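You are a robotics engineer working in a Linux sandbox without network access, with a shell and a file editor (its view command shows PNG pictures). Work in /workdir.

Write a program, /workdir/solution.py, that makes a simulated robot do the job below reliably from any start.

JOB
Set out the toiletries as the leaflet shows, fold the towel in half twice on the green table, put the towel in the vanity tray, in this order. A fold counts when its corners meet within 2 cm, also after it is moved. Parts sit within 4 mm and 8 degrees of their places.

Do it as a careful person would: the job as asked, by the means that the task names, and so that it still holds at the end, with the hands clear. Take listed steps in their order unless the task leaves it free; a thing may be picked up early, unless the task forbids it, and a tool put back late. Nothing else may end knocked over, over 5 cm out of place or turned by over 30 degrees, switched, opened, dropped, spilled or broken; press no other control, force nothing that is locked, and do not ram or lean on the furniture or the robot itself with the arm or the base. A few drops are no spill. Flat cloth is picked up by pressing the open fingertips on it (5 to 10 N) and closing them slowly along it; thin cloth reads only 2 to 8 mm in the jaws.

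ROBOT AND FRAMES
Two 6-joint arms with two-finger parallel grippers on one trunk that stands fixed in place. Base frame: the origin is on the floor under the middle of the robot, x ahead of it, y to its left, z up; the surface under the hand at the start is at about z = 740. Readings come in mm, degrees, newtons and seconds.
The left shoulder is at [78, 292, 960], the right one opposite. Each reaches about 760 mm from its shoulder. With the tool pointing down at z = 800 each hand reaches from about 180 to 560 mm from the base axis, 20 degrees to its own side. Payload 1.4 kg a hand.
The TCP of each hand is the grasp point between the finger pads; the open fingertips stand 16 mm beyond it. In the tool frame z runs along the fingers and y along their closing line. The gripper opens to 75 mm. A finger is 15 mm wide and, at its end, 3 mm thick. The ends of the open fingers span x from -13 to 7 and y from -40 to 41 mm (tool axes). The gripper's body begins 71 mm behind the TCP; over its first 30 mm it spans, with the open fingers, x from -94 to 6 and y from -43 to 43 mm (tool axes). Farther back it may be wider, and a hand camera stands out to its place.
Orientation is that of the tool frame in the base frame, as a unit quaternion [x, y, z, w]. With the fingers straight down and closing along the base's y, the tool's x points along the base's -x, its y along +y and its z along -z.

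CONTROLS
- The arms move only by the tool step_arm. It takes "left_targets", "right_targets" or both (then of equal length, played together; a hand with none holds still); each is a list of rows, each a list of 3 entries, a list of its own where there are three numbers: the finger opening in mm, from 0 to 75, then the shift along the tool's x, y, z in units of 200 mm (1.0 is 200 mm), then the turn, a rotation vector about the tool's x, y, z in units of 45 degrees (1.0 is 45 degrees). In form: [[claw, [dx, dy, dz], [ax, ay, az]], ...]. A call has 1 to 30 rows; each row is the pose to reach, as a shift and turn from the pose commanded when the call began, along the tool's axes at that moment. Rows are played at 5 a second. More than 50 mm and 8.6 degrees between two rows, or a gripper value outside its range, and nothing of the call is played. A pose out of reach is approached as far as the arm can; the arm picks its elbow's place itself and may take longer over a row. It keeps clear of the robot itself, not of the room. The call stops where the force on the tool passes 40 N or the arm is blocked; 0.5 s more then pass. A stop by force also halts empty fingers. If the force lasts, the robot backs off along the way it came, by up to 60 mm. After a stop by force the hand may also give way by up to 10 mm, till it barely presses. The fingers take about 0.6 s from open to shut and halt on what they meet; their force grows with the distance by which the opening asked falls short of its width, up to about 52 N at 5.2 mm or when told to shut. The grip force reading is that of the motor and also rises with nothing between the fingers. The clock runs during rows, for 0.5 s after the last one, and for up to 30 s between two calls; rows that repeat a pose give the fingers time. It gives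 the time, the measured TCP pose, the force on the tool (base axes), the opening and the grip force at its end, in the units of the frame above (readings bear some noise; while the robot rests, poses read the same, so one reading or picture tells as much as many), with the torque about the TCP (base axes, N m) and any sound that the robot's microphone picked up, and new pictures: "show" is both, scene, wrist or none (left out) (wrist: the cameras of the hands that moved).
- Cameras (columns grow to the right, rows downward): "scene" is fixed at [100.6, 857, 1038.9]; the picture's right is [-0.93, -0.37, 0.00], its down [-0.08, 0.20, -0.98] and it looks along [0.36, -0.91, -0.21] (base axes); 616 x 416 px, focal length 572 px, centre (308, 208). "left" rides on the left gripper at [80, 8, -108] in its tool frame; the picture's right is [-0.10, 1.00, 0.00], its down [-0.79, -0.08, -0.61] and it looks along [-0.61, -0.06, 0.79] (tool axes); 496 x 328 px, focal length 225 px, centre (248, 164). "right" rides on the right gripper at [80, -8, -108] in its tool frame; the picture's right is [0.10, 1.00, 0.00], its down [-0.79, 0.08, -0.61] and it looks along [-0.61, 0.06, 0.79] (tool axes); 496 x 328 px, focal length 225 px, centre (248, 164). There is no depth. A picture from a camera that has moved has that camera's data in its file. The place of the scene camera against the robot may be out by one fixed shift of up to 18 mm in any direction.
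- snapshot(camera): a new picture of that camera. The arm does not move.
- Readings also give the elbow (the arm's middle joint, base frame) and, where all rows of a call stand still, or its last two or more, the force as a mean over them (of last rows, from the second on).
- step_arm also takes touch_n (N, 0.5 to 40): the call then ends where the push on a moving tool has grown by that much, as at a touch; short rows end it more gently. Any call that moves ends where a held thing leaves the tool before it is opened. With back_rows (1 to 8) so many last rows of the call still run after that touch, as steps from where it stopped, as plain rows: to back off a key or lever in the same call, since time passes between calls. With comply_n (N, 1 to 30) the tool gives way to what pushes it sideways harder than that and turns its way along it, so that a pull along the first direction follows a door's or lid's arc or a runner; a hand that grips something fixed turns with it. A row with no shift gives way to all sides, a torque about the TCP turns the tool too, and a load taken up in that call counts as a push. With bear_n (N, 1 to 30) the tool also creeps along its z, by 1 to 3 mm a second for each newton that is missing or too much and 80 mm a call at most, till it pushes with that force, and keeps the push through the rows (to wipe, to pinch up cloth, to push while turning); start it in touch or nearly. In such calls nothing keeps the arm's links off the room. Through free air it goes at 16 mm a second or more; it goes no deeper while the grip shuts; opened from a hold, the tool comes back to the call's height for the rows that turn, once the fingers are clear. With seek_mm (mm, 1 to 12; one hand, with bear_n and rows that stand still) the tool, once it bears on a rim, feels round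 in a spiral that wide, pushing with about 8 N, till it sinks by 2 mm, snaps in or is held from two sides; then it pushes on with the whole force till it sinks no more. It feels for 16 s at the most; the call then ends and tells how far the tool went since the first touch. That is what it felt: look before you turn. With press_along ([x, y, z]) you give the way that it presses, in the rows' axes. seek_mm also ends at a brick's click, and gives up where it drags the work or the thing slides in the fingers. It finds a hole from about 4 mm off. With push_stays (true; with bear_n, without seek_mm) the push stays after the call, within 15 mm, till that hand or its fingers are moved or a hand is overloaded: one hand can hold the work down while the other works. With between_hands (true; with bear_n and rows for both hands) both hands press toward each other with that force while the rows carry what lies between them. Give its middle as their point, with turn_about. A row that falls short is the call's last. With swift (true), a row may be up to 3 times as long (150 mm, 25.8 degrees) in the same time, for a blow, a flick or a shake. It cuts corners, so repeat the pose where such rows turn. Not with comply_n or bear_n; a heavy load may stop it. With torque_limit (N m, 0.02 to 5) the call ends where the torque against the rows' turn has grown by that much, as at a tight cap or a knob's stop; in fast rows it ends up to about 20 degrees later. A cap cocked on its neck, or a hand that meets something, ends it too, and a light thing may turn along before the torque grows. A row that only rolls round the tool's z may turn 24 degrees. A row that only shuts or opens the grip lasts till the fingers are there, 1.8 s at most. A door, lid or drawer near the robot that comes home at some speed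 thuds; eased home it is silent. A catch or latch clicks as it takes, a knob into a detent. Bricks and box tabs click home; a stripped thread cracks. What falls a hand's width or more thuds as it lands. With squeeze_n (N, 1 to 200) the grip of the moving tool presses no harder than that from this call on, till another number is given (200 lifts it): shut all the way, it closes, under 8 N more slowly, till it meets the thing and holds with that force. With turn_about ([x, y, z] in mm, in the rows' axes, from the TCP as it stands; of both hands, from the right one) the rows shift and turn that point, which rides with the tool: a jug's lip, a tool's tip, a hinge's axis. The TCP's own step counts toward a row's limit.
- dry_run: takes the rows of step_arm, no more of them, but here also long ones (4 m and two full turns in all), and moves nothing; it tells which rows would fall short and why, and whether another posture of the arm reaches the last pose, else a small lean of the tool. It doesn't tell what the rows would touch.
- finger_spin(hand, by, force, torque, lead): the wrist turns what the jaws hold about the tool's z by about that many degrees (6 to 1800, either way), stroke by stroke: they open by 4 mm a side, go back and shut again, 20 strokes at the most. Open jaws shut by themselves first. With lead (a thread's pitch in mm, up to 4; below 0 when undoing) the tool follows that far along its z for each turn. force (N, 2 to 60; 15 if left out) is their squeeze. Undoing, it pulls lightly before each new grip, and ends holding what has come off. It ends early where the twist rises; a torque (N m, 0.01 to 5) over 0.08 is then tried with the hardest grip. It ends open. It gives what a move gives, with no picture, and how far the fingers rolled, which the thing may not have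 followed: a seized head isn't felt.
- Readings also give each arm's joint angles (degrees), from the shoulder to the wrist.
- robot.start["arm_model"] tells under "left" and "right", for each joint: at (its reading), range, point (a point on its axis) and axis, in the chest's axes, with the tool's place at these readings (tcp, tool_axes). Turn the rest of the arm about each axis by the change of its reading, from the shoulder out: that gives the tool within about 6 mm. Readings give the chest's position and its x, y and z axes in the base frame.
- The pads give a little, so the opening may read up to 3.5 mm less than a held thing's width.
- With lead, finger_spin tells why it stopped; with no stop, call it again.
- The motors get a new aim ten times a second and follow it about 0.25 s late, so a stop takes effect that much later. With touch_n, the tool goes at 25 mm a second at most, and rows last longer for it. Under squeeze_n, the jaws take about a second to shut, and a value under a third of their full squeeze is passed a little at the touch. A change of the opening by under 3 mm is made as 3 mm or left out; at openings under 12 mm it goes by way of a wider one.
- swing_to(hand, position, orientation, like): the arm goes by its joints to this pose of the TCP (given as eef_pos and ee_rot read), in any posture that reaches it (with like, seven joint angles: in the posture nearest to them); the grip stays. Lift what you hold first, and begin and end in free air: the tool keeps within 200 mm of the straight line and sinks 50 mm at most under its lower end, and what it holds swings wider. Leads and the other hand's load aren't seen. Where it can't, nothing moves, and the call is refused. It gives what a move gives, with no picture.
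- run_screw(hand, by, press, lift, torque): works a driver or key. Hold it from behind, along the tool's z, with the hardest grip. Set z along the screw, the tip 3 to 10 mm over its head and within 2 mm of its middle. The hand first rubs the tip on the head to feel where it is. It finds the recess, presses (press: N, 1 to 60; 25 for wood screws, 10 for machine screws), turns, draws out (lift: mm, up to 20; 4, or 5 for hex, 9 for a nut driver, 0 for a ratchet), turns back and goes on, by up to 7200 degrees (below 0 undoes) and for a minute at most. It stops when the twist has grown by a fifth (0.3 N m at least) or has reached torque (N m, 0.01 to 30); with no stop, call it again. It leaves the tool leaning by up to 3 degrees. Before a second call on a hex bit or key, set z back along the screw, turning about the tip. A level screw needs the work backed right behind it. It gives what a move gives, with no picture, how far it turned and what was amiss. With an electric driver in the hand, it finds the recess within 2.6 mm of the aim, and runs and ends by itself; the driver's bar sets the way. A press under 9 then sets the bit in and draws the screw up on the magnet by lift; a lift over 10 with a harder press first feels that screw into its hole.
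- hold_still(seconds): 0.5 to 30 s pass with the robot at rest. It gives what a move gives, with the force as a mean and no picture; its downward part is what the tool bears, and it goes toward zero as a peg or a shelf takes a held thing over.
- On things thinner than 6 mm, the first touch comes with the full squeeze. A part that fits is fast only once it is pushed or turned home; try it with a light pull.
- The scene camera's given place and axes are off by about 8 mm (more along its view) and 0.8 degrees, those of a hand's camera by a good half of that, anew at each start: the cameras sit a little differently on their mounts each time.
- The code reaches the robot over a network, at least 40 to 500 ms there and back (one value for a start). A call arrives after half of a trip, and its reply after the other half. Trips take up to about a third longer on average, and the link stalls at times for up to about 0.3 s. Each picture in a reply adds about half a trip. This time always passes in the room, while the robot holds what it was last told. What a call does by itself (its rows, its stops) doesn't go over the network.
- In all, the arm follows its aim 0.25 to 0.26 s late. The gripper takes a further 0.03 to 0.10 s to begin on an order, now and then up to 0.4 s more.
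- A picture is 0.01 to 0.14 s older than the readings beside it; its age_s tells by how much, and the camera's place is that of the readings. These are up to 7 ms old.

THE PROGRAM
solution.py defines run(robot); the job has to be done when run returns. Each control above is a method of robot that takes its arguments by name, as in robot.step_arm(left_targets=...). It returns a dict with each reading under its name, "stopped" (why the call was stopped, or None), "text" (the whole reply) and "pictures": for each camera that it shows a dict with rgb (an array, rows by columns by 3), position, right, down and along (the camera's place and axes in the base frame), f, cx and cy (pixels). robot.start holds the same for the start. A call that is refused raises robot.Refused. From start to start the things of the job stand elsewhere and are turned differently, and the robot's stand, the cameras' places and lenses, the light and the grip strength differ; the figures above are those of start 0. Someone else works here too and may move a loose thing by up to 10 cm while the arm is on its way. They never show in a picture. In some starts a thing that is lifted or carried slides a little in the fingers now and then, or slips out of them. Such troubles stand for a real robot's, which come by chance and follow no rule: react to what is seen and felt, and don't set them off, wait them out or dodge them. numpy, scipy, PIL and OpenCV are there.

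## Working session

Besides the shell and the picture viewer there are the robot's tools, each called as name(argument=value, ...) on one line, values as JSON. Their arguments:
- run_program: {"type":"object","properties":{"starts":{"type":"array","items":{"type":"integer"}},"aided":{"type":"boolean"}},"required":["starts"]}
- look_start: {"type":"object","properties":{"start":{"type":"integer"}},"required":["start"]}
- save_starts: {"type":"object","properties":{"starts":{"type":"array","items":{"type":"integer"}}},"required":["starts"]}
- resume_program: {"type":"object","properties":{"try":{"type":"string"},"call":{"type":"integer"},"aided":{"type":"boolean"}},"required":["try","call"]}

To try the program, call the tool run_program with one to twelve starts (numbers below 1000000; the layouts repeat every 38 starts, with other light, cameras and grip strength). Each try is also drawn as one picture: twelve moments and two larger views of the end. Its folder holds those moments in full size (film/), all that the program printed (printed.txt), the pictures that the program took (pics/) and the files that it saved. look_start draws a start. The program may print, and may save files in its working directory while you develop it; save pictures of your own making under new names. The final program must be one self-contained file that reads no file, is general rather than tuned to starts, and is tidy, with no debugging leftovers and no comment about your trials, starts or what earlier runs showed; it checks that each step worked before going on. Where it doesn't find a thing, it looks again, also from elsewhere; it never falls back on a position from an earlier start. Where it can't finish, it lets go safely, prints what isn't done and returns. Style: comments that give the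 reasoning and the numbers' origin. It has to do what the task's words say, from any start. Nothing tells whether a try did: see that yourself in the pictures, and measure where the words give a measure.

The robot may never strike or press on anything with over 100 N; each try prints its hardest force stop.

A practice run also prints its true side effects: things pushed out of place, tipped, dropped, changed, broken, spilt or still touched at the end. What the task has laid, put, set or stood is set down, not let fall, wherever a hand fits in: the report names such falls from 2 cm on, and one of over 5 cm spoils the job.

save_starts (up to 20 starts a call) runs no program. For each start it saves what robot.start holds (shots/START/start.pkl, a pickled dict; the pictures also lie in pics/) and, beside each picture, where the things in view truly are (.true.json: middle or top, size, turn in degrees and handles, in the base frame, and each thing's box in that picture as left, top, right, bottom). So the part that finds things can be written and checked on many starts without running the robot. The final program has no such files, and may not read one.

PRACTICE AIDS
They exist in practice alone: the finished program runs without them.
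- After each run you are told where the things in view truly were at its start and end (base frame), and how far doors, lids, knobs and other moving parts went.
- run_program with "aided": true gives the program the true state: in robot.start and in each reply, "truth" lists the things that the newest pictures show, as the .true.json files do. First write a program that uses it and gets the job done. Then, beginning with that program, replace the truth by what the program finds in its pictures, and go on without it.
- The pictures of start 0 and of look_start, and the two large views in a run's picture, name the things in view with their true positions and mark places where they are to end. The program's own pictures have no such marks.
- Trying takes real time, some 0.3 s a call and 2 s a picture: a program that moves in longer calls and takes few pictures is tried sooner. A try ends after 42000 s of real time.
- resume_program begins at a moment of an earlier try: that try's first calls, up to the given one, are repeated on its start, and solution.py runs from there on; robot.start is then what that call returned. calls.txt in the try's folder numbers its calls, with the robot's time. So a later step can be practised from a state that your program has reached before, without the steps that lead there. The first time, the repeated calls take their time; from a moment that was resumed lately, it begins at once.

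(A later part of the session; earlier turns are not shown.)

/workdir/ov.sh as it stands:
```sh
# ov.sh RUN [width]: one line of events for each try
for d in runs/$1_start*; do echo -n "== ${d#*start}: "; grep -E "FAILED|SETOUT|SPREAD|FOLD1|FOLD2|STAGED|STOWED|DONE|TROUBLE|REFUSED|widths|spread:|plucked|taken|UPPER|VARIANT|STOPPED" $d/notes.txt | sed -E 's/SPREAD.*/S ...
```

```bash
cd /workdir && bash ov.sh 073 700; python3 an8.py 073; cat runs/073_start1065/notes.txt | cut -c1-260 | head -70; cat nf.sh
```

```text
== 1062: [228] SETOUT [379] SPREAD [407] FOLD1 [6, 17] [417] widths [141.9 131.7] [417] FAILED 1 the first fold is askew [423] UPPER [455] UPPER [487] UPPER [520] plucked [774] plucked [983] plucked [1111] FAILED 0 the towel could not be spread out [1425] STOPPED (left hand): the held thing left the tool [1428] taken [1429] spread: the towel is not in the fingers [1507] SPREAD [1518] STOPPED (right hand): the held thing left the tool [1538] FOLD1 [3, 11] [1548] widths [140.9 143. ] [1572] FOLD2 [19] [1620] STAGED 18 [1650] STOWED 17 [1657] DONE 
== 1063: [239] SETOUT [318] SPREAD [347] FOLD1 [7, 12] [360] widths [141.2 140.6] [384] FOLD2 [15] [435] STAGED 15 [462] STOWED 12 [469] DONE 
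== 1064: [217] SETOUT [380] SPREAD [408] FOLD1 [5, 20] [421] widths [141.9 140.5] [445] FOLD2 [11] [490] STAGED 10 [518] STOWED 11 [525] DONE 
== 1065: [91] TROUBLE the lotion is not where it was put 
== 1066: [251] SETOUT [387] SPREAD [416] FOLD1 [9, 19] [429] widths [143. 143.4] [453] FOLD2 [13] [502] STAGED 12 [528] STOWED 15 [535] DONE 
== 1067: [228] SETOUT [347] SPREAD [376] FOLD1 [7, 19] [389] widths [143.7 146.7] [413] FOLD2 [12] [459] STAGED 11 [485] STOWED 12 [493] DONE 
== 1068: [100] STOPPED (right hand): the held thing left the tool [104] TROUBLE (right hand): the held thing left the tool [272] SETOUT [411] SPREAD [439] FOLD1 [10, 18] [452] widths [146. 142.8] [455] FAILED 1 corners do not meet [466] UPPER [501] FOLD1 [2, 24] [514] widths [142.9 144.6] [538] FOLD2 [7] [593] STAGED 7 [625] STOWED 10 [632] DONE 
== 1069: [226] SETOUT [332] SPREAD [361] FOLD1 [7, 16] [374] widths [146.2 143.4] [398] FOLD2 [18] [406] FAILED 2 the second fold is askew [426] plucked [615] plucked [829] spread: the towel is not in the fingers [962] plucked [1078] FAILED 0 the towel could not be spread out [1124] SPREAD [1136] STOPPED (right hand): the held thing left the tool [1142] FAILED 0 the towel is not in the fingers [1176] SPREAD [1188] STOPPED (right hand): the held thing left the tool [1208] FOLD1 [9, 1] [1222] widths [140.8 142.3] [1246] FOLD2 [16] [1295] STAGED 15 [1318] STOWED 17 [1325] DONE 
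== 1070: [199] TROUBLE the soap is not between the fingers [249] SETOUT [345] SPREAD [374] FOLD1 [5, 12] [387] widths [144.4 143.4] [411] FOLD2 [16] [462] STAGED 16 [488] STOWED 14 [495] DONE 
== 1071: [223] SETOUT [316] SPREAD [344] FOLD1 [3, 13] [358] widths [142.3 141.4] [382] FOLD2 [17] [428] STAGED 17 [454] STOWED 13 [461] DONE 
== 1072: [190] TROUBLE the soap is not between the fingers [241] SETOUT [344] SPREAD [372] FOLD1 [5, 27] [385] widths [144.2 144.3] [391] FAILED 1 corners do not meet [403] UPPER [438] FOLD1 [3, 22] [451] widths [143.5 145.3] [475] FOLD2 [17] [523] STAGED 16 [549] STOWED 18 [556] DONE 
== 1073: [217] SETOUT [346] SPREAD [374] FOLD1 [4, 21] [387] widths [141.9 142.8] [411] FOLD2 [10] [459] STAGED 9 [485] STOWED 10 [492] DONE 
073_start1062 [-3  0  2 11] [-3  0  4 12 -4 -5] 18 [ -3  -2   2   6  -5 -10] 17
073_start1063 [-4  6  1 12] [-4  5  5 13 -1 -1] 15 [-1  3  9  7  2 -3] 12
073_start1064 [ 1  5 -2 20] [ 1  5 -3 11 -4  2] 11 [ 1  1  0  3 -5 -7] 11
073_start1066 [ 5  8  3 19] [ 5  8  1  1 -4  0] 12 [  2   6  -2  -2 -12  -2] 16
073_start1067 [ 1  7 -8 17] [  1   7 -10   7  -5  -2] 12 [ 1  3 -9  3 -7 -7] 12
073_start1068 [-2 -1 -3 24] [-3 -1 -1  0  0 -7] 7 [ 0 -1  2  1  0 -9] 10
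073_start1069 [-1  1 -1  9] [-2  2 -5  8 -3 -8] 16 [ -1   1  -4   3  -9 -13] 16
073_start1070 [-1  5 -2 12] [-1  5  1 16  0  0] 16 [ 0  2  3  9  0 -5] 14
073_start1071 [ 1  3 -2 13] [ 1  4  6 16  3  1] 17 [ 2  1  7 10  4 -3] 13
073_start1072 [-3  1 -8 21] [ -4   1  -4   0   3 -14] 16 [ -1  -5   1  -5   4 -18] 18
073_start1073 [ 2  3 -3 21] [2 4 5 9 7 2] 10 [ 3  5  4 10  2  4] 10
[-0.4  3.5 -2.1 16.3 -0.6  3.6 -0.1  8.5 -0.7 -2.9 13.9  0.3  1.3  1.2  4.1 -2.4 -6.6 14. ]
[2.5 2.8 3.4 4.8 2.7 2.7 4.8 5.7 3.6 4.8 3.4 1.7 3.  4.8 4.7 5.2 5.6 2.7]
[15] cal view right [ 36.5  -3.   46.8  73.9 121.2 -80.2] 129 71 True
[18] cal view right [ 21.2  44.3  63.7  38.2 114.8 -71.7] 149 59 True
[21] cal view right [ 29.   11.2 111.2  50.7 109.4 -68.8] 160 76 True
[24] cal view right [  1.3  35.2  76.5  62.1  55.7 -31. ] 128 77 True
[27] cal view right [ 23.1  50.2  49.   65.6 102.4  21.1] 144 34 True
[30] cal view right [ 18.5  -1.1 105.9  20.4  59.8  50.6] 161 61 True
[33] cal view right [ 32.    1.1 118.4  37.5 123.8  66.1] 208 75 True
[36] cal view left [ 58.7  41.6  66.9  66.7 118.  -79.7] 100 51 True
[39] cal view left [ 21.8  51.5  50.   40.7  72.1 -47.1] 236 62 True
[42] cal view left [ 11.3  11.6  52.9  68.4  97.4 -39.7] 187 77 True
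[45] cal view left [ 37.3  17.5 102.2  29.   59.3 -11.2] 149 66 True
[48] cal view left [ 43.2  51.3  46.1  81.2 104.2  71.7] 150 59 True
[51] cal view left [22.7  4.5 49.1 66.2 58.  72. ] 169 76 True
[54] cal view left [ 13.    9.1 123.6  32.5  55.9  81.6] 185 68 True
[60] find lotion 0.53 [0.54 0.96] [416.8  70.  740.2] [-0.  0.  1.] [0.53]
[60] rest lotion 0.53 [0.54 0.96] [416.9  70.2 740.1] off truth [-0.1  1.   0.1  0.   0. ]
[60] find mouthwash 0.56 [0.58 0.96] [427.6 -74.8 741.4] [-0.01 -0.    1.  ] [0.55]
[60] rest mouthwash 0.56 [0.57 0.96] [427.4 -74.9 740.7] off truth [-2.2 -0.1  0.7  0.   0. ]
[60] find bath gel 0.60 [0.62 0.96] [ 434.4 -279.1  740.8] [0.   0.01 1.  ] [0.6]
[60] rest bath gel 0.60 [0.61 0.96] [ 434.8 -278.8  740.2] off truth [-0.2 -1.   0.2  0.   0. ]
[60] find dental kit 0.49 [0.5  0.96] [ 384.5 -150.5  740.3] [0.01 0.04 1.  ] [0.5  0.48 0.47 0.47]
[60] rest dental kit 0.48 [0.49 0.96] [ 384.8 -147.2  740.3] off truth [-1.6 -0.5  0.3 -0.5  0. ]
[60] find soap 0.66 [0.68 0.97] [ 529.7 -407.8  739.5] [-0.01  0.02  1.  ] [0.66]
[60] rest soap 0.67 [0.68 0.97] [ 529.2 -407.1  739.9] off truth [ 0.6 -2.9 -0.1  0.   0. ]
[60] plan lotion right pitch 45.00 yaws 41.52 0.00 cost 58.84 direct 
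[65] rest lotion 0.46 [0.48 0.89] [420.   75.4 741.1] off truth [3.  6.2 1.1 0.  0. ]
[69]   near score 0.54
[71] gripped lotion 0.55 29.00 30.00 hand off [ 1.96 -0.13  1.47] item [-4.28 -3.4   3.19]
[75] in hand [0.51 0.51 0.51 0.27 0.3  0.42 0.5 ] [-0.2   0.77  0.17] [ 0.52 -0.27] 
[75]   mouth 68 13 True [  5.61 -11.81   8.21]
[78]   mouth 68 13 True [  5.61 -11.81   8.21]
[78]   mouth 44 5 True [ 6.26  2.34 10.76]
[78] in hand [0.52 0.52 0.52 0.52 0.33 0.46 0.5 ] [-0.23 -0.27 -0.06] [ 0.47 -0.02] 
[78]   off truth [ 17.4 -11.   -5.5   0.    1. ]
[80]     nudge [-3.5   0.89 -2.1 ]
[81]     nudge [-2.01 -1.18  0.12]
[82]     nudge [-0.56  0.32 -0.31]
[82]   try [1. 0.] J3 42
[83]     lower [-2.35  0.74  6.34]
[84]     lower [1.85 1.24 1.72]
[85]     lower [2.02 1.11 2.17]
[86]     lower [2.1  1.13 2.15]
[90]    >> hold_still heard: thud
[91] at well lotion 0.04 [0.14 0.  ] [ 0.2  -3.61  0.13] truth [ 345.4 -186.1 -772.    -0.   -90. ]
[91] TROUBLE the lotion is not where it was put
[99] tray [np.int64(126), np.int64(126), np.int64(197), np.int64(197)] [1.43 1.7  0.42 0.3 ]
[99] at well lotion 0.08 [0.25 0.  ] [-5.91  0.31 -0.26] truth [ 345.4 -186.1 -772.    -0.   -90. ]
[99]    leaning 0.14 [17.85 -3.16  6.39] [-0.75  0.2   0.63]
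[152] Traceback (most recent call last):
  File "solution.py", line 1536, in set_out
    if self.bring(*self.next_move(astray[0])):
       ~~~~~~~~~~^^^^^^^^^^^^^^^^^^^^^^^^^^^^
  File "solution.py", line 1524, in bring
    raise Failure("the %s is not where it was put" % item.name)
<run_path>.Failure: the lotion is not where it was put

During handling of the above exception, another exception occurred:

Traceback (most recent call last):
  File "solution.py", line 2285, in run
    toiletries.set_out()
    ~~~~~~~~~~~~~~~~~~^^
  File "solution.py", line 1545, in set_out
    astray = self.take_stock([item for item in self.items if item not in astray[1:]])
  File "solution.py", line 1243, in take_stock
    self.search(item, views)
    ~~~~~~~~~~~^^^^^^^^^^^^^
  File "solution.py", line 1229, in search
    raise Failure("the %s was not found" % item.name)
<run_path>.Failure: the lotion was not found
f () 
{ 
    awk -F'[][]' -v a=$2 -v b=$3 '$2>=a && $2<=b' runs/$1/notes.txt | cut -c1-${4:-190}
}
```

View /workdir/runs/073_start1065/film.png

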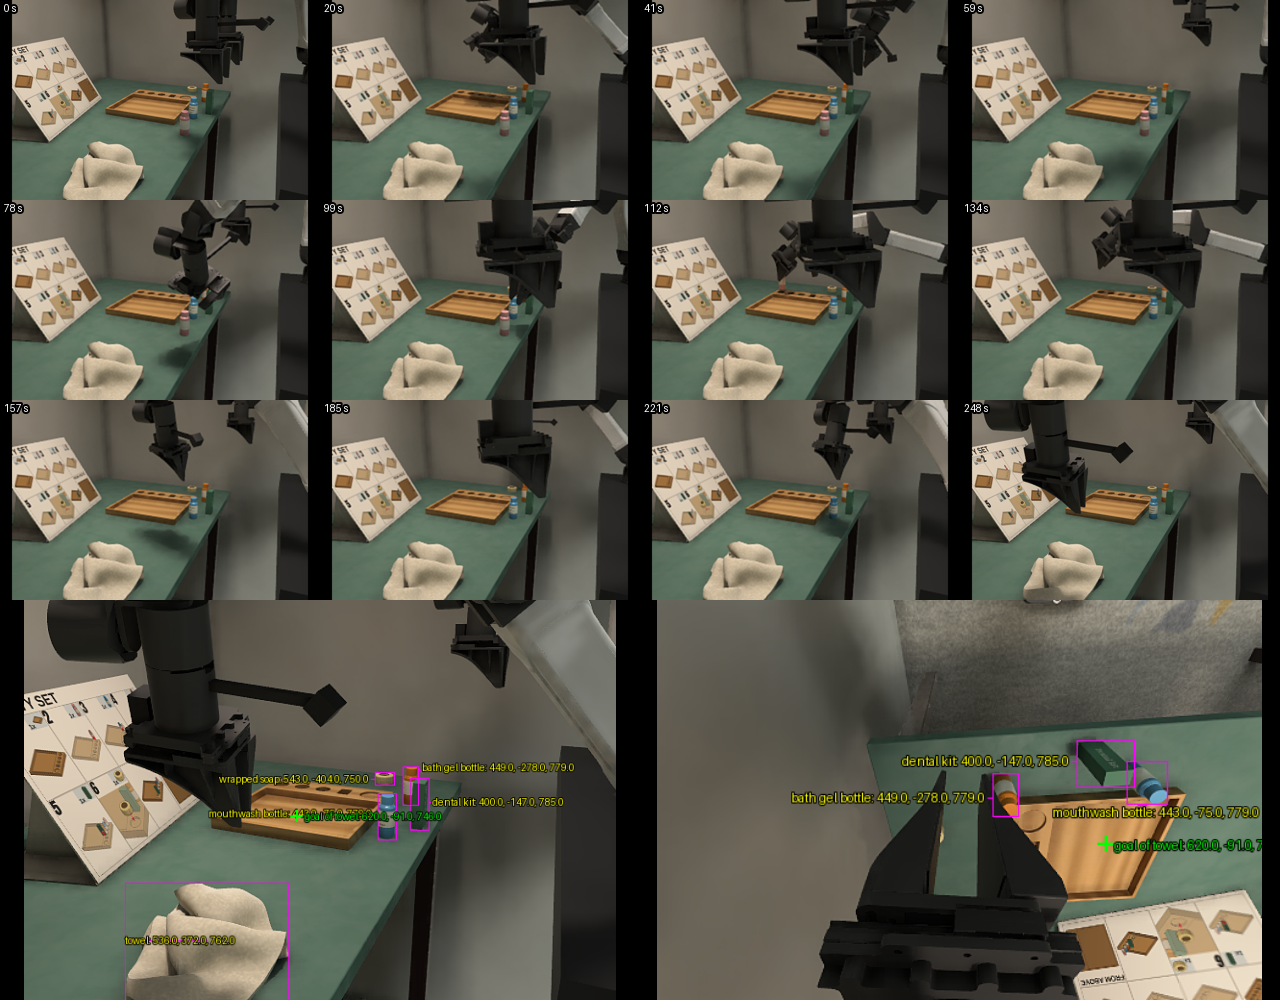

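```bash
cd /workdir && cat src/55_setout.py
```

```text
# ---------------------------------------------------------------- setting out the toiletries

PAD = np.array([0.0, 0.0, 10.0])  # the point between the pads that is put on an item's axis (tool axes)
PITCHES, SPINS = np.arange(-120, 121, 5.0), np.arange(0, 360, 15.0)
GRASPS = np.array([tool(SPINS, pitch) for pitch in PITCHES])
SEARCH_SPOTS = [[-190, 10], [-190, 260], [-150, -220], [-20, 280], [50, -60], [-120, 480]]  # in the tray's frame
SQUEEZE = 22.0  # keeps an item from swivelling between the pads, and does not dent the carton
# The leaflet's steps, which go along the row of wells: pink, blue and orange cap, carton, soap.
LEAFLET = [(Bottle, "lotion"), (Bottle, "mouthwash"), (Bottle, "bath gel"), (Carton, "dental kit"), (Soap, "soap")]


class Toiletries:
    """Puts the five items into their wells, in the leaflet's order."""

    def __init__(self, room, views, towel):
        self.room, self.body = room, room.body
        self.attempt, self.failed = None, []  # arm, place and the hand's axes there
        self.items = [kind(name, seat) for (kind, name), seat in zip(LEAFLET, SEATS)]
        missing = [item for item in self.items if not item.find(room, views)]
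        self.chart_items()
        for item in missing:
            try:
                self.search(item, lenient=False)
            except Failure:
                towel.draw_back()
                for other in sorted(self.items, key=lambda other: other is not item):  # it may have pushed others too
                    self.search(other)

    def chart_items(self):
        found = [item for item in self.items if item.foot is not None]
        self.room.things = {item.name: item.balls(item.foot, item.axes) for item in found}
        self.room.tray.filled = [item.seat for item in found if self.off_seat(item) < 20]

    def off_seat(self, item):
        """How far the item's foot or top is from where it belongs."""
        miss = item.foot - self.room.tray.to_room(item.seat)
        return max(norm(miss), norm(miss + item.height * (item.axes[:, 2] - UP)))

    def search(self, item, views=(), lenient=True):
        """Look where the item was last or seemed to be, and then all over the table, until it shows."""
        room, views, done = self.room, list(views), []
        spots = list(room.tray.to_room(at(SEARCH_SPOTS, TABLE_Z)))
        if item.foot is not None:
            spots = [at(item.foot, TABLE_Z)] + sorted(spots, key=lambda spot: norm(spot - item.foot))
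        while spots:
            fresh = item.hunch is not None and all(norm(item.hunch - spot) > 50 for spot in done)
            done.append(item.hunch if fresh else spots.pop(0))
            views += room.look(done[-1])
            if item.find(room, views):
                break
        else:
            if not (lenient and item.find(room, views, SURE)):
                raise Failure("the %s was not found" % item.name)
        self.chart_items()

    def take_stock(self, doubted):
        """Look afresh at the tray and find these items. Returns all that are not in their wells."""
        room = self.room
        views = room.look_at_tray()
        for item in [item for item in doubted if not self.in_well(item, views)]:
            seat = room.tray.to_room(item.seat)
            score, foot, axes = item.fit(views, seat + 3 * UP, room.tray.axes, [5, 5, 4, 10, 10, 6], 14)
            note("   leaning %.2f" % score, foot - room.tray.to_room(item.seat), axes[:, 2])  #dbg
            if score > 1.35 * SURE:  # it leans on the rim
                item.foot, item.axes = foot, axes
            else:
                self.search(item, views)
        self.chart_items()
        return [item for item in self.items if self.off_seat(item) > 0.1]

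    def in_well(self, item, views, sure=SURE):
        """Whether the item shows upright in its well."""
        tray = self.room.tray
        seat = tray.to_room(item.seat)
        score, foot, axes = item.fit(views, seat, tray.axes, [2, 2, 0.3, 0, 0, 4])
        if score > sure and norm(foot - seat) > item.leeway:  # the picture's own well may be the better mark
            foot = foot + at(seat, TRAY_TOP) - self.mouth(item, views)
        note("at well", item.name, "%.2f" % score, np.array(item.parts), foot - seat, "truth", -off_truth(tray, item, tray.to_room(item.seat), tray.axes))  #dbg
        if score < sure or norm(foot - seat) > item.leeway:
            return False
        item.foot, item.axes = seat, tray.axes
        return True

    def grasp(self, item, foot, axes, grasps):
        """Hand poses for grasps given in the item's frame."""
        R = axes @ grasps
        p = foot + item.hold * axes[:, 2] - R @ PAD
        lowest = (p[..., 2:] + R[..., 2, :] @ np.array([[7, 0, TIP], [-13, 0, TIP]]).T).min(-1)
        # The fingertips stay off the ground, and off the part of the item that goes into the well.
        sunk = (TRAY_TOP - item.seat[2] + 2) * max(axes[2, 2], 0)
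        floor = self.room.tray.ground(foot + item.hold * axes[:, 2]) + 1 + sunk
        return p + np.maximum(floor - lowest, 0)[..., None] * UP, R

    def costs(self, arm, item, foot, axes):
        """What each grasp costs on the item in this pose; infinite where it is not possible."""
        p, R = self.grasp(item, foot, axes, GRASPS)
        aside = np.abs(wrap(bearing(R[..., 1]) - 90 - bearing(p - arm.base)))
        slant = np.degrees(np.arccos(np.clip(-R[..., 2, 2], -1, 1)))
        uneven = np.abs(R[..., 2, 1])  # how far from level the fingers close
        worth = (uneven < 0.15 + 0.3 * axes[2, 2]) & (aside < 110) & (slant < 62) & (norm(p - arm.base) < 760)
        costs = np.full(worth.shape, np.inf)
        if worth.any():
            clear = self.room.clearance(arm, p[worth], R[worth], 2 * item.half[1] + 18, [item.name, "arms"])
            sight = np.linspace(p[worth] + R[worth] @ arm.eye, foot + 15 * UP, 12)
            hidden = np.clip(8 - self.room.distance(sight, [item.name]).min(0), 0, 20)
            costs[worth] = np.where(clear > 3, 3 * np.maximum(14 - clear, 0) + 3 * hidden, np.inf)
        for lift in (0, 45):
            possible = np.isfinite(costs)
            if possible.any():  # an arm that is nearly straight cannot be placed finely
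                q, reached = arm.solve(p[possible] + lift * UP, R[possible], margin=4.0)
                cramped = 0.3 * np.maximum(50 - arm.elbow_room(q), 0)
                costs[possible] += np.where(reached, 0.02 * np.maximum(68 - q[:, 2], 0) ** 2 + cramped, np.inf)
        for other, place, tried in self.failed:  # next time, have the hand turned otherwise, by up to 60 degrees
            costs += 30 * np.maximum((R * tried).sum((-1, -2)) - 2, 0) * (other is arm and norm(place - foot) < 15)
        return costs + 0.3 * slant + 0.002 * aside ** 2 + 40 * uneven

    def stages(self, item):
        """Poses in which to set the item down for a new grip: first upright, then as it lies but turned."""
        room, chart = self.room, self.room.chart
        bay = room.tray.to_room(at(grid([-80, -15, 50], [-15, 75]).reshape(-1, 2), TRAY_FLOOR))
        near = at([arm.base + reach * heading(yaw) for arm in self.body.arms for reach in (300, 380, 460)
                   for yaw in range(-45, 46, 15)], TABLE_Z)
        free = np.minimum(room.bare, chart.depth(room.green > 0.6 * room.seen))  # and not on the towel
        free = np.minimum(chart.read(free, near), room.distance(near + 15 * UP, [item.name]))
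        near = sorted(near[free > 45], key=lambda place: norm(place - item.foot))[:9:2]
        yield [(place, room.tray.axes) for place in [*bay, *near]]
        if item.axes[2, 2] < 0.3:
            lift = np.abs(item.axes[2]) @ item.half * UP
            yield [(place + lift - item.half[2] * axes[:, 2], axes)
                   for place in [bay[0], *near] for axes in turn(np.outer(SPINS[::3], UP)) @ item.axes]

    def plan(self, item, away_from=None):
        """The next move: item, arm, grasp, and the pose in which to set it down. That is its well if one grasp
        suits both ends, or else the stage from which the way on is cheapest. None if there is no way."""
        tray = self.room.tray

        def tables(foot, axes):
            return np.array([self.costs(arm, item, foot, axes) for arm in self.body.arms])

        def stop(foot, axes, costs, onward):
            """What it costs from here on, over [arm, pitch, spin, the item's turn on arrival]."""
            return np.stack([np.roll(costs, -step, 2) for step in range(len(SPINS))], -1) + onward, foot, axes

        def stage(foot, axes, ways_on):
            costs = tables(foot, axes)
            onward = [(np.roll(costs, -step, 2) + ways_on).min() for step in range(len(SPINS))]
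            return stop(foot, axes, costs, onward + only_every(90) + 30)

        def only_every(degrees):
            return np.where(item.round | (SPINS % degrees == 0), 0, np.inf)

        seat, here = tray.to_room(item.seat), tables(item.foot, item.axes)
        # The camera cannot aim at a well that it sees edge on.
        sight = np.degrees(np.arcsin(unit(GRASPS @ (self.body.left.eye - PAD) + item.hold * UP)[..., 2]))
        at_well = tables(seat, tray.axes) + 6 * np.maximum(28 - sight, 0)
        stops = [stop(seat, tray.axes, at_well + only_every(90), only_every(180))]
        for poses in self.stages(item):
            ways_on = np.min([costs.min(-1) for costs, _, _ in stops], 0)
            if away_from or (here + ways_on).min() > 75:
                stops += [stage(*pose, ways_on) for pose in poses]
        stops = [(here[..., None] + costs + (np.inf if away_from and norm(goal - away_from.foot) < 130 else 0)
                  + (500 if away_from and goal is seat else 0), goal, axes) for costs, goal, axes in stops]
        costs, goal, axes = min(stops, key=lambda stop: stop[0].min())
        if costs.min() >= 500:
            return None
        arm, pitch, spin, step = np.unravel_index(costs.argmin(), costs.shape)
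        note("plan", item.name, self.body.arms[arm].name, "pitch", PITCHES[pitch], "yaws", wrap(SPINS[spin] + bearing(item.axes[:, 0])), wrap(SPINS[spin] + SPINS[step]), "cost", costs.min(), "direct" if goal is seat else tray.to_own(goal), "" if axes[2, 2] > 0.5 else axes[:, 2])  #dbg
        return item, self.body.arms[arm], GRASPS[pitch, spin], goal, axes @ turn(SPINS[step] * UP)

    def hover(self, arm, item, grasp):
        """Bring the open hand over the item, drawn back or tilted as far as needed to see all of it, and look."""
        p, R = self.grasp(item, item.foot, item.axes, grasp)
        back, tilt = grid([0, 30, 60, 90], [0, 10, 20, 30, 40]).reshape(-1, 2).T
        p, R = at(p, TABLE_Z + 125) + np.outer(back, unit(at(R[:, 0], 0.0))), R @ turn(np.outer(tilt, [0, 1, 0]))
        eye, axes = arm.camera(p, R)
        ends = np.array([((item.foot + end * item.axes[:, 2] - eye)[:, None] @ axes)[:, 0] for end in (0, item.height)])
        cut_off = ((ends[..., 1] - item.radius) / ends[..., 2]).min(0) < -0.68  # the picture's upper edge
        self.room.make_way(arm)
        best = self.room.best_pose(arm, p, R, back + 4 * tilt + 500 * cut_off, item.width(grasp) + 18, margin=4.0) or 0
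        self.room.travel(arm, p[best], R[best])
        self.body.grip(arm, item.width(grasp) + 18)
        return self.body.look(arm)

    def pick_up(self, arm, item, grasp, views):
        """Grip the item. Returns its pose in the tool's frame."""
        body, tray, axes, width = self.body, self.room.tray, item.axes, item.width(grasp)
        if not item.rest(tray, views, item.foot, item.axes):
            raise Failure("the %s is no longer where it was" % item.name)
        p, R = self.grasp(item, item.foot, axes if item.round else item.axes, grasp)
        body.move(arm, (p + 55 * UP, R), (p + 4 * UP, R), speed=90)
        body.nudge(arm, PAD, p + R @ PAD)
        # With a second view from between the fingers, its place against the hand needs no known height.
        views.append(body.look(arm))
        if np.median(views[1].light[views[1].free]) < 12:  # the camera is right over the robot's own base
            views.pop()
        score, foot, axes = item.fit(views, item.foot, item.axes, [4, 4, 3 * len(views) - 3, 0, 0, 4], 12, by_colour=0)
        note("  near score", item.fit(views[-1:], foot, axes, [1, 1, 1, 0, 0, 1], 4, by_colour=0)[0])  #dbg
        if item.fit(views[-1:], foot, axes, [1, 1, 1, 0, 0, 1], 4, by_colour=0)[0] < SURE:
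            raise Failure("the %s is not between the fingers" % item.name)
        body.grip(arm, 0, squeeze_n=SQUEEZE)
        body.grip(arm, 0, rows=2)
        note("gripped", item.name, "%.2f" % score, arm.opening, width, "hand off", (arm.pose()[0] - p) @ R, "item", foot - item.foot)  #dbg
        if not -5 < arm.opening - width < 3:
            raise Failure("the %s was not gripped" % item.name)
        p, R = arm.pose()
        foot, axes = (foot - p) @ R, R.T @ axes
        # The pads centre the item and bring its axis into their plane.
        held = (foot + item.hold * axes[:, 2]) * [1, 0, 1]
        axes = align(axes[:, 2], unit(axes[:, 2] * [1, 0, 1])) @ axes
        return held - item.hold * axes[:, 2], axes

    @staticmethod
    def hand_for(held, foot, R, axis=UP):
        """The hand's pose, near the axes R, that brings the held item's foot there and its axis this way."""
        R = align(R @ held[1][:, 2], axis) @ R
        return foot - R @ held[0], R

    @staticmethod
    def in_hand(view, item, held):
        """How the item sits in the fingers now. It may have slid down, or swivelled about the pads."""
        p, R = view.arm.pose(view.q)
        foot, axes, pad = p + R @ held[0], R @ held[1], p + R @ PAD
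        results = [item.fit([view], foot, axes, [0.8, 0.8, 0.6, 0.5, 0.5, 0.5], by_colour=0)]
        guesses = [(0, 0), (6, 0), (12, 0), (19, 0), (0, -7), (0, 7)]
        if results[0][0] < 1.2 * SURE:
            guesses += [(0, side * swivel) for side in (-1, 1) for swivel in range(14, 50, 7)]
        for slide, swivel in guesses:
            swung = turn(swivel * R[:, 1])
            results.append(item.fit([view], pad + swung @ (foot - pad) - slide * UP, swung @ axes,
                                    [1.2, 1.2, 2, 0.5, 0.5, 0.5], by_colour=0))
        # One picture can mislead, so a change has to fit it clearly better.
        favour = [1.12] + [0.9 if swivel else 1.0 for _, swivel in guesses]
        best = np.argmax([result[0] for result in results] * np.array(favour))
        note("in hand", np.array([r[0] for r in results]), results[best][1] - foot, np.degrees(results[best][2][:2, 2] - axes[:2, 2]), "SLID" if best else "")  #dbg
        _, foot, axes = results[best]
        return (foot - p) @ R, R.T @ axes

    def mouth(self, item, views):
        """Where the item's well opens, as this hand must reckon it. A view tells the direction five times
        better than the distance."""
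        tray, weights, total = self.room.tray, 0, 0
        for view in views:
            fit = max((TrayFit(view, tray, near, 0.3) for near in (True, False)), key=lambda fit: fit.count)
            point = fit.to_room(at(item.seat, TRAY_TOP))
            note("  mouth", fit.count, fit.wells, fit.fair, point - tray.to_room(at(item.seat, TRAY_TOP)))  #dbg
            if fit.fair:
                weight = np.eye(3) - 0.96 * np.outer(*[unit(point - view.eye)] * 2)
                weights, total = weights + weight, total + weight @ point
        if not np.any(weights):
            raise Failure("the tray is no longer where it was")
        return np.linalg.solve(weights, total)

    def insert(self, arm, item, held, R):
        """Stand the held item in its well. There is 1.4 mm of play, about what the camera and the arm are good for,
        so each touch on the rim rules out one place and the likeliest that is left comes next."""
        body, depth = self.body, TRAY_TOP - item.seat[2]
        views = [body.look(arm)]
        held = self.in_hand(views[0], item, held)
        body.move(arm, self.hand_for(held, self.mouth(item, views) + 14 * UP, R), speed=50)
        views.append(body.look(arm))
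        mouth = self.mouth(item, views)
        offsets = grid(np.arange(-8, 8.1, 0.5), np.arange(-4, 4.1, 0.5)).reshape(-1, 2)
        places = mouth + offsets @ [np.cross(R[:, 1], UP), at(R[:, 1], 0.0)]
        odds = (1 + norm((offsets - [item.mirage, 0]) / [2.5, 1.3]) ** 2) ** -2
        rim = mouth[2]
        for _ in range(9):
            held = self.in_hand(views[-1], item, held)
            note("  off truth", off_truth(self.room.tray, item, arm.pose()[0] + arm.pose()[1] @ held[0] - mouth + self.room.tray.to_room(at(item.seat, TRAY_TOP)), arm.pose()[1] @ held[1]))  #dbg
            if not item.round:
                R = turn(wrap(self.room.tray.yaw - bearing(R @ held[1][:, 0]), 180) * UP) @ R
            aim = places[odds.argmax()]
            p, R = self.hand_for(held, aim, R)
            body.move(arm, (p + 14 * UP, R), (p + 9 * UP, R), speed=30)
            for height in (5.5, 3.5, 3, 2.5, 2):
                miss = body.nudge(arm, held[0], aim + height * UP) - aim
                note("    nudge", miss)  #dbg
                if miss[2] < 5 and norm(miss[:2]) < 0.7:
                    break
            note("  try", offsets[odds.argmax()], "J3 %d" % arm.q[2])  #dbg
            foot = body.lower(arm, held[0], aim - depth * UP)
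            rim = max(rim, foot[2])
            if foot[2] < min(rim, mouth[2] + 3) - 0.6 * depth:
                return
            for tried in (aim, foot):  # it slides on as it is pressed
                odds *= 1 - 0.6 * np.exp(-(norm((places - tried)[:, :2]) / 1.5) ** 4)
            body.move(arm, (p + 14 * UP, R), speed=40)
            views.append(body.look(arm))
        raise Failure("the %s does not go into its well" % item.name)

    def set_down(self, arm, p, R):
        self.body.move(arm, (p + 10 * UP, R), speed=60)
        self.body.lower(arm, PAD, p + R @ PAD - 3 * UP)

    def carry(self, arm, item, held, p, R):
        """Take the held item to a pose, as low as the way allows: it may slip out."""
        heights = max(p[2], self.hand_for(held, (TRAY_TOP + 22) * UP, R)[0][2]) + np.array([0, 30, 60, 85])
        self.room.travel(arm, p, R, heights, ignore=[item.name], load=item.balls(*held))
        if arm.opening < 15:
            raise Slipped("the %s has slipped out" % item.name)

    def release(self, arm):
        p, R = arm.pose()
        self.body.move(arm, (p, R))  # takes off the pressure, which would push the freed hand down
        self.body.grip(arm, min(arm.opening + 18, OPEN), rows=2)
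        self.body.move(arm, (at(p, max(p[2], TABLE_Z + 130)), R), speed=100)

    def next_move(self, item):
        """A move of the item or, if it has fallen against others, of one of those."""
        others = [other for other in self.items if self.off_seat(other) > 25 and 0 < norm(other.foot - item.foot) < 130]
        move = self.plan(item)
        for other in sorted(others, key=lambda other: norm(other.foot - item.foot - item.hold * item.axes[:, 2])):
            move = move or self.plan(other, away_from=item)
        if not move:
            raise Failure("the %s cannot be brought to its well" % item.name)
        return move

    def bring(self, item, arm, grasp, goal, axes):
        """Make a move. True if the item then stands in its well."""
        to_well = norm(goal - self.room.tray.to_room(item.seat)) < 1
        views = [self.hover(arm, item, grasp)]
        if self.off_seat(item) < 25 and self.in_well(item, views):  # the look from afar has erred
            return True
        try:
            self.attempt = arm, item.foot, item.axes @ grasp
            held = self.pick_up(arm, item, grasp, views)
            taken = arm.pose()
            try:
                p, R = self.hand_for(held, at(goal, TRAY_TOP + 28), axes @ grasp, axes[:, 2])
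                self.attempt = arm, goal, R
                self.carry(arm, item, held, p, R)
                if to_well:
                    self.insert(arm, item, held, R)
                else:
                    held_now = self.in_hand(self.body.look(arm), item, held)
                    self.set_down(arm, *self.hand_for(held_now, goal, R, axes[:, 2]))
            except Failure:
                if arm.opening > 15:  # still in the hand: back to where it stood
                    self.carry(arm, item, held, taken[0] + 25 * UP, taken[1])
                    self.set_down(arm, *taken)
                else:
                    item.foot = at(arm.pose()[0], TABLE_Z)
                raise
        finally:
            self.release(arm)
        item.foot, item.axes = goal, axes
        views = [self.body.look(arm)]  # the hand's shadow dulls the item now
        if not (self.in_well(item, views, 0.6 * SURE) if to_well else item.rest(self.room.tray, views, goal, axes)):
            raise Failure("the %s is not where it was put" % item.name)
        self.chart_items()
        return to_well

    def set_out(self, astray=None):
        """Bring the items to their wells, until a look at the tray shows them all there."""
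        astray, troubles = list(self.items if astray is None else astray), 0
        for _ in range(30):
            if not astray:
                return
            try:
                self.attempt = None
                if self.bring(*self.next_move(astray[0])):
                    astray = astray[1:] or self.take_stock(self.items)
            except Failure as trouble:
                note("TROUBLE", trouble)  #dbg
                if self.attempt and not isinstance(trouble, Slipped):
                    self.failed.append(self.attempt)
                troubles += 1
                if troubles > 10:
                    raise
                astray = self.take_stock([item for item in self.items if item not in astray[1:]])
        raise Failure("the %s does not stay in its well" % astray[0].name)
```

```bash
cd /workdir && cat src/30_tray.py; ls runs/073_start1065 runs/073_start1065/pics | head -120; sed -n 70,92p runs/073_start1065/calls.txt | cut -c1-200
```

```text
# ---------------------------------------------------------------- the tray

# The tray's own frame: origin on the floor under its middle, x along the row of wells from the soap's
# toward the bottles', y from that row toward the towel's compartment. Sizes as measured on the tray.
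TRAY_HALF = np.array([138.0, 142.0])
TRAY_TOP = TABLE_Z + 24
TRAY_FLOOR = TABLE_Z + 6
BAY_MIDDLE, BAY_HALF = np.array([0.0, 34.0]), np.array([130.0, 100.0])
WELL_Y = -104.0
ROUND_WELLS = [(110.0, 16.4), (60.0, 16.4), (10.0, 16.4), (-100.0, 24.6)]  # x, radius
SQUARE_WELL_X, SQUARE_WELL_HALF = -40.0, np.array([12.3, 18.3])
SEATS = np.array([[x, WELL_Y, TRAY_TOP - depth] for x, depth in ((110, 16), (60, 16), (10, 16), (-40, 16), (-100, 6))])
BEVEL = 0.7  # rims are rounded, so their dark side shows this much wider


class Tray:
    """Where the tray stands."""

    def __init__(self, x, y, yaw):
        self.origin, self.yaw, self.axes = np.array([x, y, 0.0]), yaw, turn(yaw * UP)
        self.filled = []  # seats that are taken

    def to_room(self, points):
        return np.asarray(points) @ self.axes.T + self.origin

    def to_own(self, points):
        return (points - self.origin) @ self.axes

    def ground(self, point):
        """The height on which a thing stands here."""
        own = self.to_own(point)[:2]
        for seat in SEATS:
            if norm(own - seat[:2]) < 8:
                return seat[2]
        if (np.abs(own - BAY_MIDDLE) < BAY_HALF).all():
            return TRAY_FLOOR
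        return TRAY_TOP if (np.abs(own) < TRAY_HALF).all() else TABLE_Z


def tray_edges(eye, rough, filled):
    """Points on the tray's edges that show well from `eye` (tray frame), the level direction toward their
    brighter or wooden side, and whether they stand against the table. The light comes from above, so
    tops are bright and walls dark. Left out are walls seen nearly edge-on, which blur two edges, and
    whatever lies in the shade of a filled well."""
    points, sides, outer = [], [], []

    def add(xy, side, z, shows, outline=False):
        for seat in filled:
            shows = shows & (norm(xy - seat[:2]) > 30)
        points.append(at(xy, z)[shows])
        sides.append(at(side, 0.0)[shows])
        outer.append(np.full(shows.sum(), outline))

    def facing(xy, normal):
        return ((eye[:2] - xy) * normal).sum(1) / (eye[2] - TRAY_TOP)

    def rectangle(middle, half, count):
        normal = np.repeat([[1, 0], [0, 1], [-1, 0], [0, -1]], count, 0)
        along = np.tile(np.linspace(-1, 1, count + 2)[1:-1], 4)[:, None] * normal[:, ::-1]
        return middle + (normal + along) * half, normal

    xy, out = rectangle(0, TRAY_HALF, 28)
    add(xy, -out, TRAY_TOP, facing(xy, out) < -0.02, True)
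    add(xy, -out, TABLE_Z, facing(xy, out) > (-0.02 if rough else 0.3), True)
    if rough:  # from far off, only the outline cannot be mistaken for another edge
        return np.concatenate(points), np.concatenate(sides), np.concatenate(outer)
    add(xy, -out, TRAY_TOP, facing(xy, out) > 0.3)
    for middle, half, count in ((BAY_MIDDLE, BAY_HALF, 24), ([SQUARE_WELL_X, WELL_Y], SQUARE_WELL_HALF, 4)):
        xy, out = rectangle(middle, half + BEVEL, count)
        add(xy, out, TRAY_TOP, facing(xy, -out) > 0.25)
    out = heading(np.arange(0, 360, 18))[:, :2]
    for x, radius in ROUND_WELLS:
        xy = [x, WELL_Y] + (radius + BEVEL) * out
        add(xy, out, TRAY_TOP, (facing(xy, -out) > 0.25) | (radius < 20))  # the deep wells are dark all round
    return np.concatenate(points), np.concatenate(sides), np.concatenate(outer)


class TrayFit:
    """The camera's pose in the tray's frame, found by laying the tray's edges on those of a picture."""

    def __init__(self, view, tray, near=False, trust=0.05):
        self.view = view
        eye, axes = tray.to_own(view.eye), tray.axes.T @ view.axes
        warmth = view.rgb[..., 0] - view.rgb[..., 1]

        def camera(x):  # turns are in fifths of a degree, about a millimetre on the table
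            return eye + x[:3], turn(x[3:6] / 5) @ axes

        x = np.zeros(7)
        for reach in (20, 12, 8, 6, 4, 2.5, 2)[2 * near:]:  # pixels within which an edge is sought
            points, sides, outer = tray_edges(camera(x)[0], reach > 10, tray.filled)
            pixels = view.project(points, *camera(x))
            along = unit(view.project(points + np.cross(sides, UP), *camera(x)) - pixels)
            across = view.project(points + sides, *camera(x)) - pixels
            across = unit(across - along * (across * along).sum(1, keepdims=True))
            offsets = np.arange(-reach - 3, reach + 3.1, 0.5)
            lines = pixels[:, None] + offsets[:, None] * across[:, None]
            values = np.where(outer[:, None], pick(warmth, lines), pick(view.light, lines))
            slopes = ndimage.gaussian_filter1d(values, 1.5, axis=1, order=1)[:, 5:-5]
            red, free = pick(view.red, lines), pick(view.free, lines) > 0.9
            beyond = np.where(outer[:, None], red[:, :-10] < 0.17, red[:, :-10] > 0.3)
            found, height = strongest(slopes * (beyond & (red[:, 10:] > 0.3) & free[:, 10:] & free[:, :-10]),
                                      offsets[5:-5])
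            seen = height > 0.8
            points, across, inner = points[seen], across[seen], ~outer[seen]
            edge = pixels[seen] + found[seen, None] * across

            def misses(x):  # blur moves a light-to-dark edge toward the dark, by about 0.3 px
                miss = ((view.project(points, *camera(x)) - edge) * across).sum(1) + inner * (x[6] - 0.3)
                return np.r_[miss, trust * x[:6], 3 * x[6]]

            x, J, miss = robust_fit(misses, x, len(points), max(reach / 6, 0.4))
        self.eye, self.axes = camera(x)
        self.spread = 0.4 ** 2 * np.linalg.inv(J.T @ J)[:6, :6]
        agree = np.abs(miss) < 0.7
        wells = (np.abs(points[:, 1] - WELL_Y) < 28) & (np.abs(points[:, 0]) < 130)
        self.count, self.wells = agree.sum(), (agree & wells).sum()
        self.fair = self.count + 5 > 0.2 * free.all(1).sum()  # enough where a load hides much of the tray
        self.good = self.count > max(50, 0.7 * len(agree)) and self.wells > max(16, 0.6 * wells.sum())

    def to_room(self, points):
        """Where points of the tray lie as this camera, and so its hand, must reckon them."""
        return self.view.eye + (points - self.eye) @ self.axes @ self.view.axes.T

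    def tray(self):
        """Where the tray stands if the view's own pose is right."""
        R = self.view.axes @ self.axes.T
        middle = self.view.hit(self.view.project(TRAY_TOP * UP, self.eye, self.axes), TRAY_TOP)
        return Tray(middle[0], middle[1], bearing(R[:, 0]))


def robust_fit(misses, x, count, scale, rounds=5):
    """Gauss-Newton steps in which the first `count` misses weigh less the farther they exceed `scale`."""
    for _ in range(rounds):
        miss = misses(x)
        weight = np.ones(len(miss))
        weight[:count] = (1 + (miss[:count] / scale) ** 2) ** -0.5
        J = np.array([misses(x + 0.01 * step) - miss for step in np.eye(len(x))]).T / 0.01 * weight[:, None]
        x = x - np.linalg.lstsq(J, miss * weight, rcond=None)[0]
    return x, J, misses(x)[:count]


def spot_tray(view):
    """The best place for a tray-sized square of wood with green around it, and its score (1 is perfect)."""
    cells = grid(np.arange(100, 950, 8.0), np.arange(-750, 750, 8.0))
    wood, table = (view.sample(image, at(cells, TRAY_TOP - 8)) for image in (view.wood(), view.table()))
    around = at(grid(*[np.arange(-272, 273, 8.0)] * 2), 0.0)
    best = []
    for yaw in range(-45, 45, 5):
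        out = np.abs(around @ turn(yaw * UP)).max(2)
        inside, ring = (out < 140).astype(np.float32), ((out > 140) & (out < 190)).astype(np.float32)
        score = (cv2.filter2D(wood, -1, inside - ring, borderType=cv2.BORDER_CONSTANT)
                 + cv2.filter2D(table, -1, 0.5 * ring - inside, borderType=cv2.BORDER_CONSTANT))
        best.append((score.max() / (inside + 0.5 * ring).sum(), *cells.reshape(-1, 2)[score.argmax()], yaw))
    return max(best)


def find_tray(view):
    """Fit the tray with no guess. Its outline is nearly square, so the wells tell which way it faces."""
    score, x, y, yaw = spot_tray(view)
    if score < 0.2:
        return None
    fit = max((TrayFit(view, Tray(x, y, yaw + quarter)) for quarter in (0, 90, 180, -90)), key=lambda f: f.wells)
    return fit if fit.good else None


# ---------------------------------------------------------------- calibration

# Likely sizes of Arm.errors: the wrist's joints are read worst.
ERROR_SIZES = np.array([0.6, 0.8, 0.8, 3, 3, 3, 10, 6, 6, 0.4, 0.4, 0.4, 5, 5, 5])


def fingertip_pixels(views):
    """The open fingers are the only thing that stays put and dark in all of a hand's pictures."""
    mean = np.mean([view.rgb.max(2) for view in views], 0)
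    arm, tips = views[0].arm, []
    for column, row in views[0].project(TIP_MARKS, arm.eye, arm.eye_axes).astype(int):
        window = mean[row - 30:row + 35, column - 35:column + 35]
        dark = cv2.resize(window, None, fx=4, fy=4) < (np.percentile(window, 2) + np.percentile(window, 60)) / 2
        labels = ndimage.label(dark)[0]
        rows, columns = np.nonzero(labels == np.bincount(labels[-1], minlength=2)[1:].argmax() + 1)
        if not len(rows):
            raise Failure("the fingers do not show in the %s camera" % arm.name)
        tips.append([column - 35.5 + (columns[rows < rows.min() + 10].mean() + 0.5) / 4, row - 30.5 + rows.min() / 4])
    return np.array(tips)


def adjust(tray, fits, tips):
    """Choose the arms' errors and the tray's place that best explain all fits and fingertip pixels."""
    arms = list(dict.fromkeys(fit.view.arm for fit in fits))
    own = {arm: [fit for fit in fits if fit.view.arm is arm] for arm in arms}
    # What the model leaves unexplained: about 0.4 mm and 0.08 degrees a view.
    weights = {arm: np.array([np.linalg.inv(np.linalg.cholesky(fit.spread + 0.4 ** 2 * np.eye(6))) for fit in own[arm]])
               for arm in arms}

    def misses(x):
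        place, seen, rest = Tray(*x[:3]), [], []
        for arm, errors in zip(arms, x[3:].reshape(-1, 15)):
            arm.errors = errors
            eyes, axes = arm.camera(*arm.pose(np.array([fit.view.q for fit in own[arm]])))
            turns = turn_of(place.axes.T @ axes @ np.array([fit.axes.T for fit in own[arm]]))
            seen.append(apply(weights[arm], np.c_[place.to_own(eyes) - [fit.eye for fit in own[arm]], 5 * turns]))
            rest.append(errors / ERROR_SIZES)
            if arm in tips:
                rest.append((own[arm][0].view.project(TIP_MARKS, *arm.mount()) - tips[arm]).ravel() / 0.4)
        return np.concatenate([np.concatenate(seen).ravel()] + rest)

    x = np.concatenate([[*tray.origin[:2], tray.yaw]] + [arm.errors for arm in arms])
    for scale in (30, 3):
        x = robust_fit(misses, x, 6 * len(fits), scale, rounds=4)[0]
    for fit in fits:
        fit.view.place()
    return Tray(*x[:3])


def calibration_postures(view, tray, count):
    """Postures of the view's arm that show the tray and between them tell most about the arm's errors."""
    arm = view.arm
    q = np.random.default_rng(0).uniform([-40, -5, 45, 20, 55, -85], [40, 55, 125, 84, 125, 85], (12000, 6))
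    q[:, 0] += arm.axes[0, 2] * bearing(tray.origin - arm.base)
    p, R = arm.pose(q)
    balls = hand_balls(OPEN)
    room = p[:, None] + balls[:, :3] @ R.transpose(0, 2, 1)
    own = tray.to_own(room)
    # The room is not mapped yet: stay high, short of the leaflet, near the tray and off the other arm.
    safe = ((room[..., 2] - balls[:, 3] > 885) & (own[..., 0] < 110) & (own[..., 1] - balls[:, 3] > -260)
            & (room[..., 0] > 190) & (room[..., 1] * np.sign(arm.base[1]) > -130)).all(1)
    marks = tray.to_room(at(grid([-120, -40, 40, 120], [-130, -80, 30, 130]).reshape(-1, 2), TRAY_TOP))

    def pixels(q):
        eyes, axes = arm.camera(*arm.pose(q))
        return view.project(marks, eyes[:, None], axes)

    q = q[safe]
    shown = pick(view.free, pixels(q))
    keep = shown.mean(1) >= min(0.75, np.sort(shown.mean(1))[-60:].min(initial=1))
    q, shown = q[keep], shown[keep]
    errors, before, slopes = arm.errors, pixels(q), []
    for step in np.diag(0.1 * ERROR_SIZES):
        arm.errors = errors + step
        slopes.append((10 * (pixels(q) - before) * shown[..., None]).reshape(len(q), -1))
    arm.errors = errors
    gains = np.einsum("ink,jnk->nij", slopes, slopes)
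    known, chosen = np.eye(15), []
    for _ in range(min(count, len(q))):
        worth = np.linalg.slogdet(known + gains)[1]
        worth[chosen] = -np.inf
        chosen.append(worth.argmax())
        known = known + gains[chosen[-1]]
    return sorted(q[chosen], key=lambda angles: angles[5])


def calibrate(body):
    """Find the tray and use it as the gauge for both arms. Returns it and the views taken."""
    views, first = [], None
    for arm in body.arms:
        body.anchor(arm)
    for left, right in ((25, 25), (0, 45), (50, 5), (-25, 20)):
        body.swing({body.left: PARKED + [left, 0, 0, 0, 0, 0], body.right: PARKED + [right, 0, 0, 0, 0, 0]})
        views += [body.look(arm) for arm in body.arms]
        first = max(filter(None, map(find_tray, views[-2:])), key=lambda fit: fit.wells, default=None)
        if first and first.wells > 35:
            break
    else:
        raise Failure("the vanity tray was not found")
    fits, tips = [first], {}
    tray = adjust(first.tray(), fits, tips)
    for arm in sorted(body.arms, key=lambda arm: arm is not first.view.arm):
        own = [view for view in views if view.arm is arm]
        for q in calibration_postures(own[0], tray, 7):
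            body.swing({other: q if other is arm else PARKED for other in body.arms})
            own.append(body.look(arm))
            views.append(own[-1])
            fit = TrayFit(own[-1], tray)
            note("cal view", arm.name, q, fit.count, fit.wells, fit.good)  #dbg
            fit = fit if fit.good else find_tray(own[-1])
            if fit and abs(wrap(fit.tray().yaw - tray.yaw)) < 30:
                fits.append(fit)
                tray = adjust(tray, fits, tips)
        if sum(fit.view.arm is arm for fit in fits) < 3:
            raise Failure("the %s camera could not measure the tray" % arm.name)
        tips[arm] = fingertip_pixels(own)
        tray = adjust(tray, fits, tips)
    for view in views:
        view.place()
    return tray, views


runs/073_start1065:
calls.txt
film
film.png
log.pkl
notes.txt
pics
printed.txt
solution.py
state.pkl

runs/073_start1065/pics:
000_left.json
000_left.png
000_right.json
000_right.png
000_scene.json
000_scene.png
005_left.json
005_left.png
008_right.json
008_right.png
011_left.json
011_left.png
013_right.json
013_right.png
017_right.json
017_right.png
021_right.json
021_right.png
024_right.json
024_right.png
028_right.json
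028_right.png
032_right.json
032_right.png
035_right.json
035_right.png
039_right.json
039_right.png
043_left.json
043_left.png
047_left.json
047_left.png
051_left.json
051_left.png
054_left.json
054_left.png
058_left.json
058_left.png
062_left.json
062_left.png
066_left.json
066_left.png
069_left.json
069_left.png
073_left.json
073_left.png
080_right.json
080_right.png
084_right.json
084_right.png
092_right.json
092_right.png
095_right.json
095_right.png
110_right.json
110_right.png
117_right.json
117_right.png
120_right.json
120_right.png
127_left.json
127_left.png
131_left.json
131_left.png
136_right.json
136_right.png
139_right.json
139_right.png
143_right.json
143_right.png
146_right.json
146_right.png
150_right.json
150_right.png
153_right.json
153_right.png
156_right.json
156_right.png
160_right.json
160_right.png
165_left.json
165_left.png
168_left.json
168_left.png
172_left.json
172_left.png
175_left.json
175_left.png
178_left.json
178_left.png
182_left.json
182_left.png
70 105.3 s step_arm
71 106.2 s step_arm
72 107.6 s step_arm
73 112.1 s step_arm
74 113.2 s hold_still
75 113.2 s snapshot
76 115.2 s step_arm
77 116.2 s hold_still
78 116.3 s snapshot
79 119.1 s step_arm
80 119.9 s step_arm
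81 121.2 s step_arm
82 122.5 s step_arm
83 124.2 s step_arm
84 125.2 s step_arm
85 126.0 s step_arm
86 126.8 s step_arm
87 128.4 s step_arm
88 129.6 s step_arm
89 131.2 s step_arm
90 132.2 s hold_still
91 132.3 s snapshot
92 133.7 s step_arm
```

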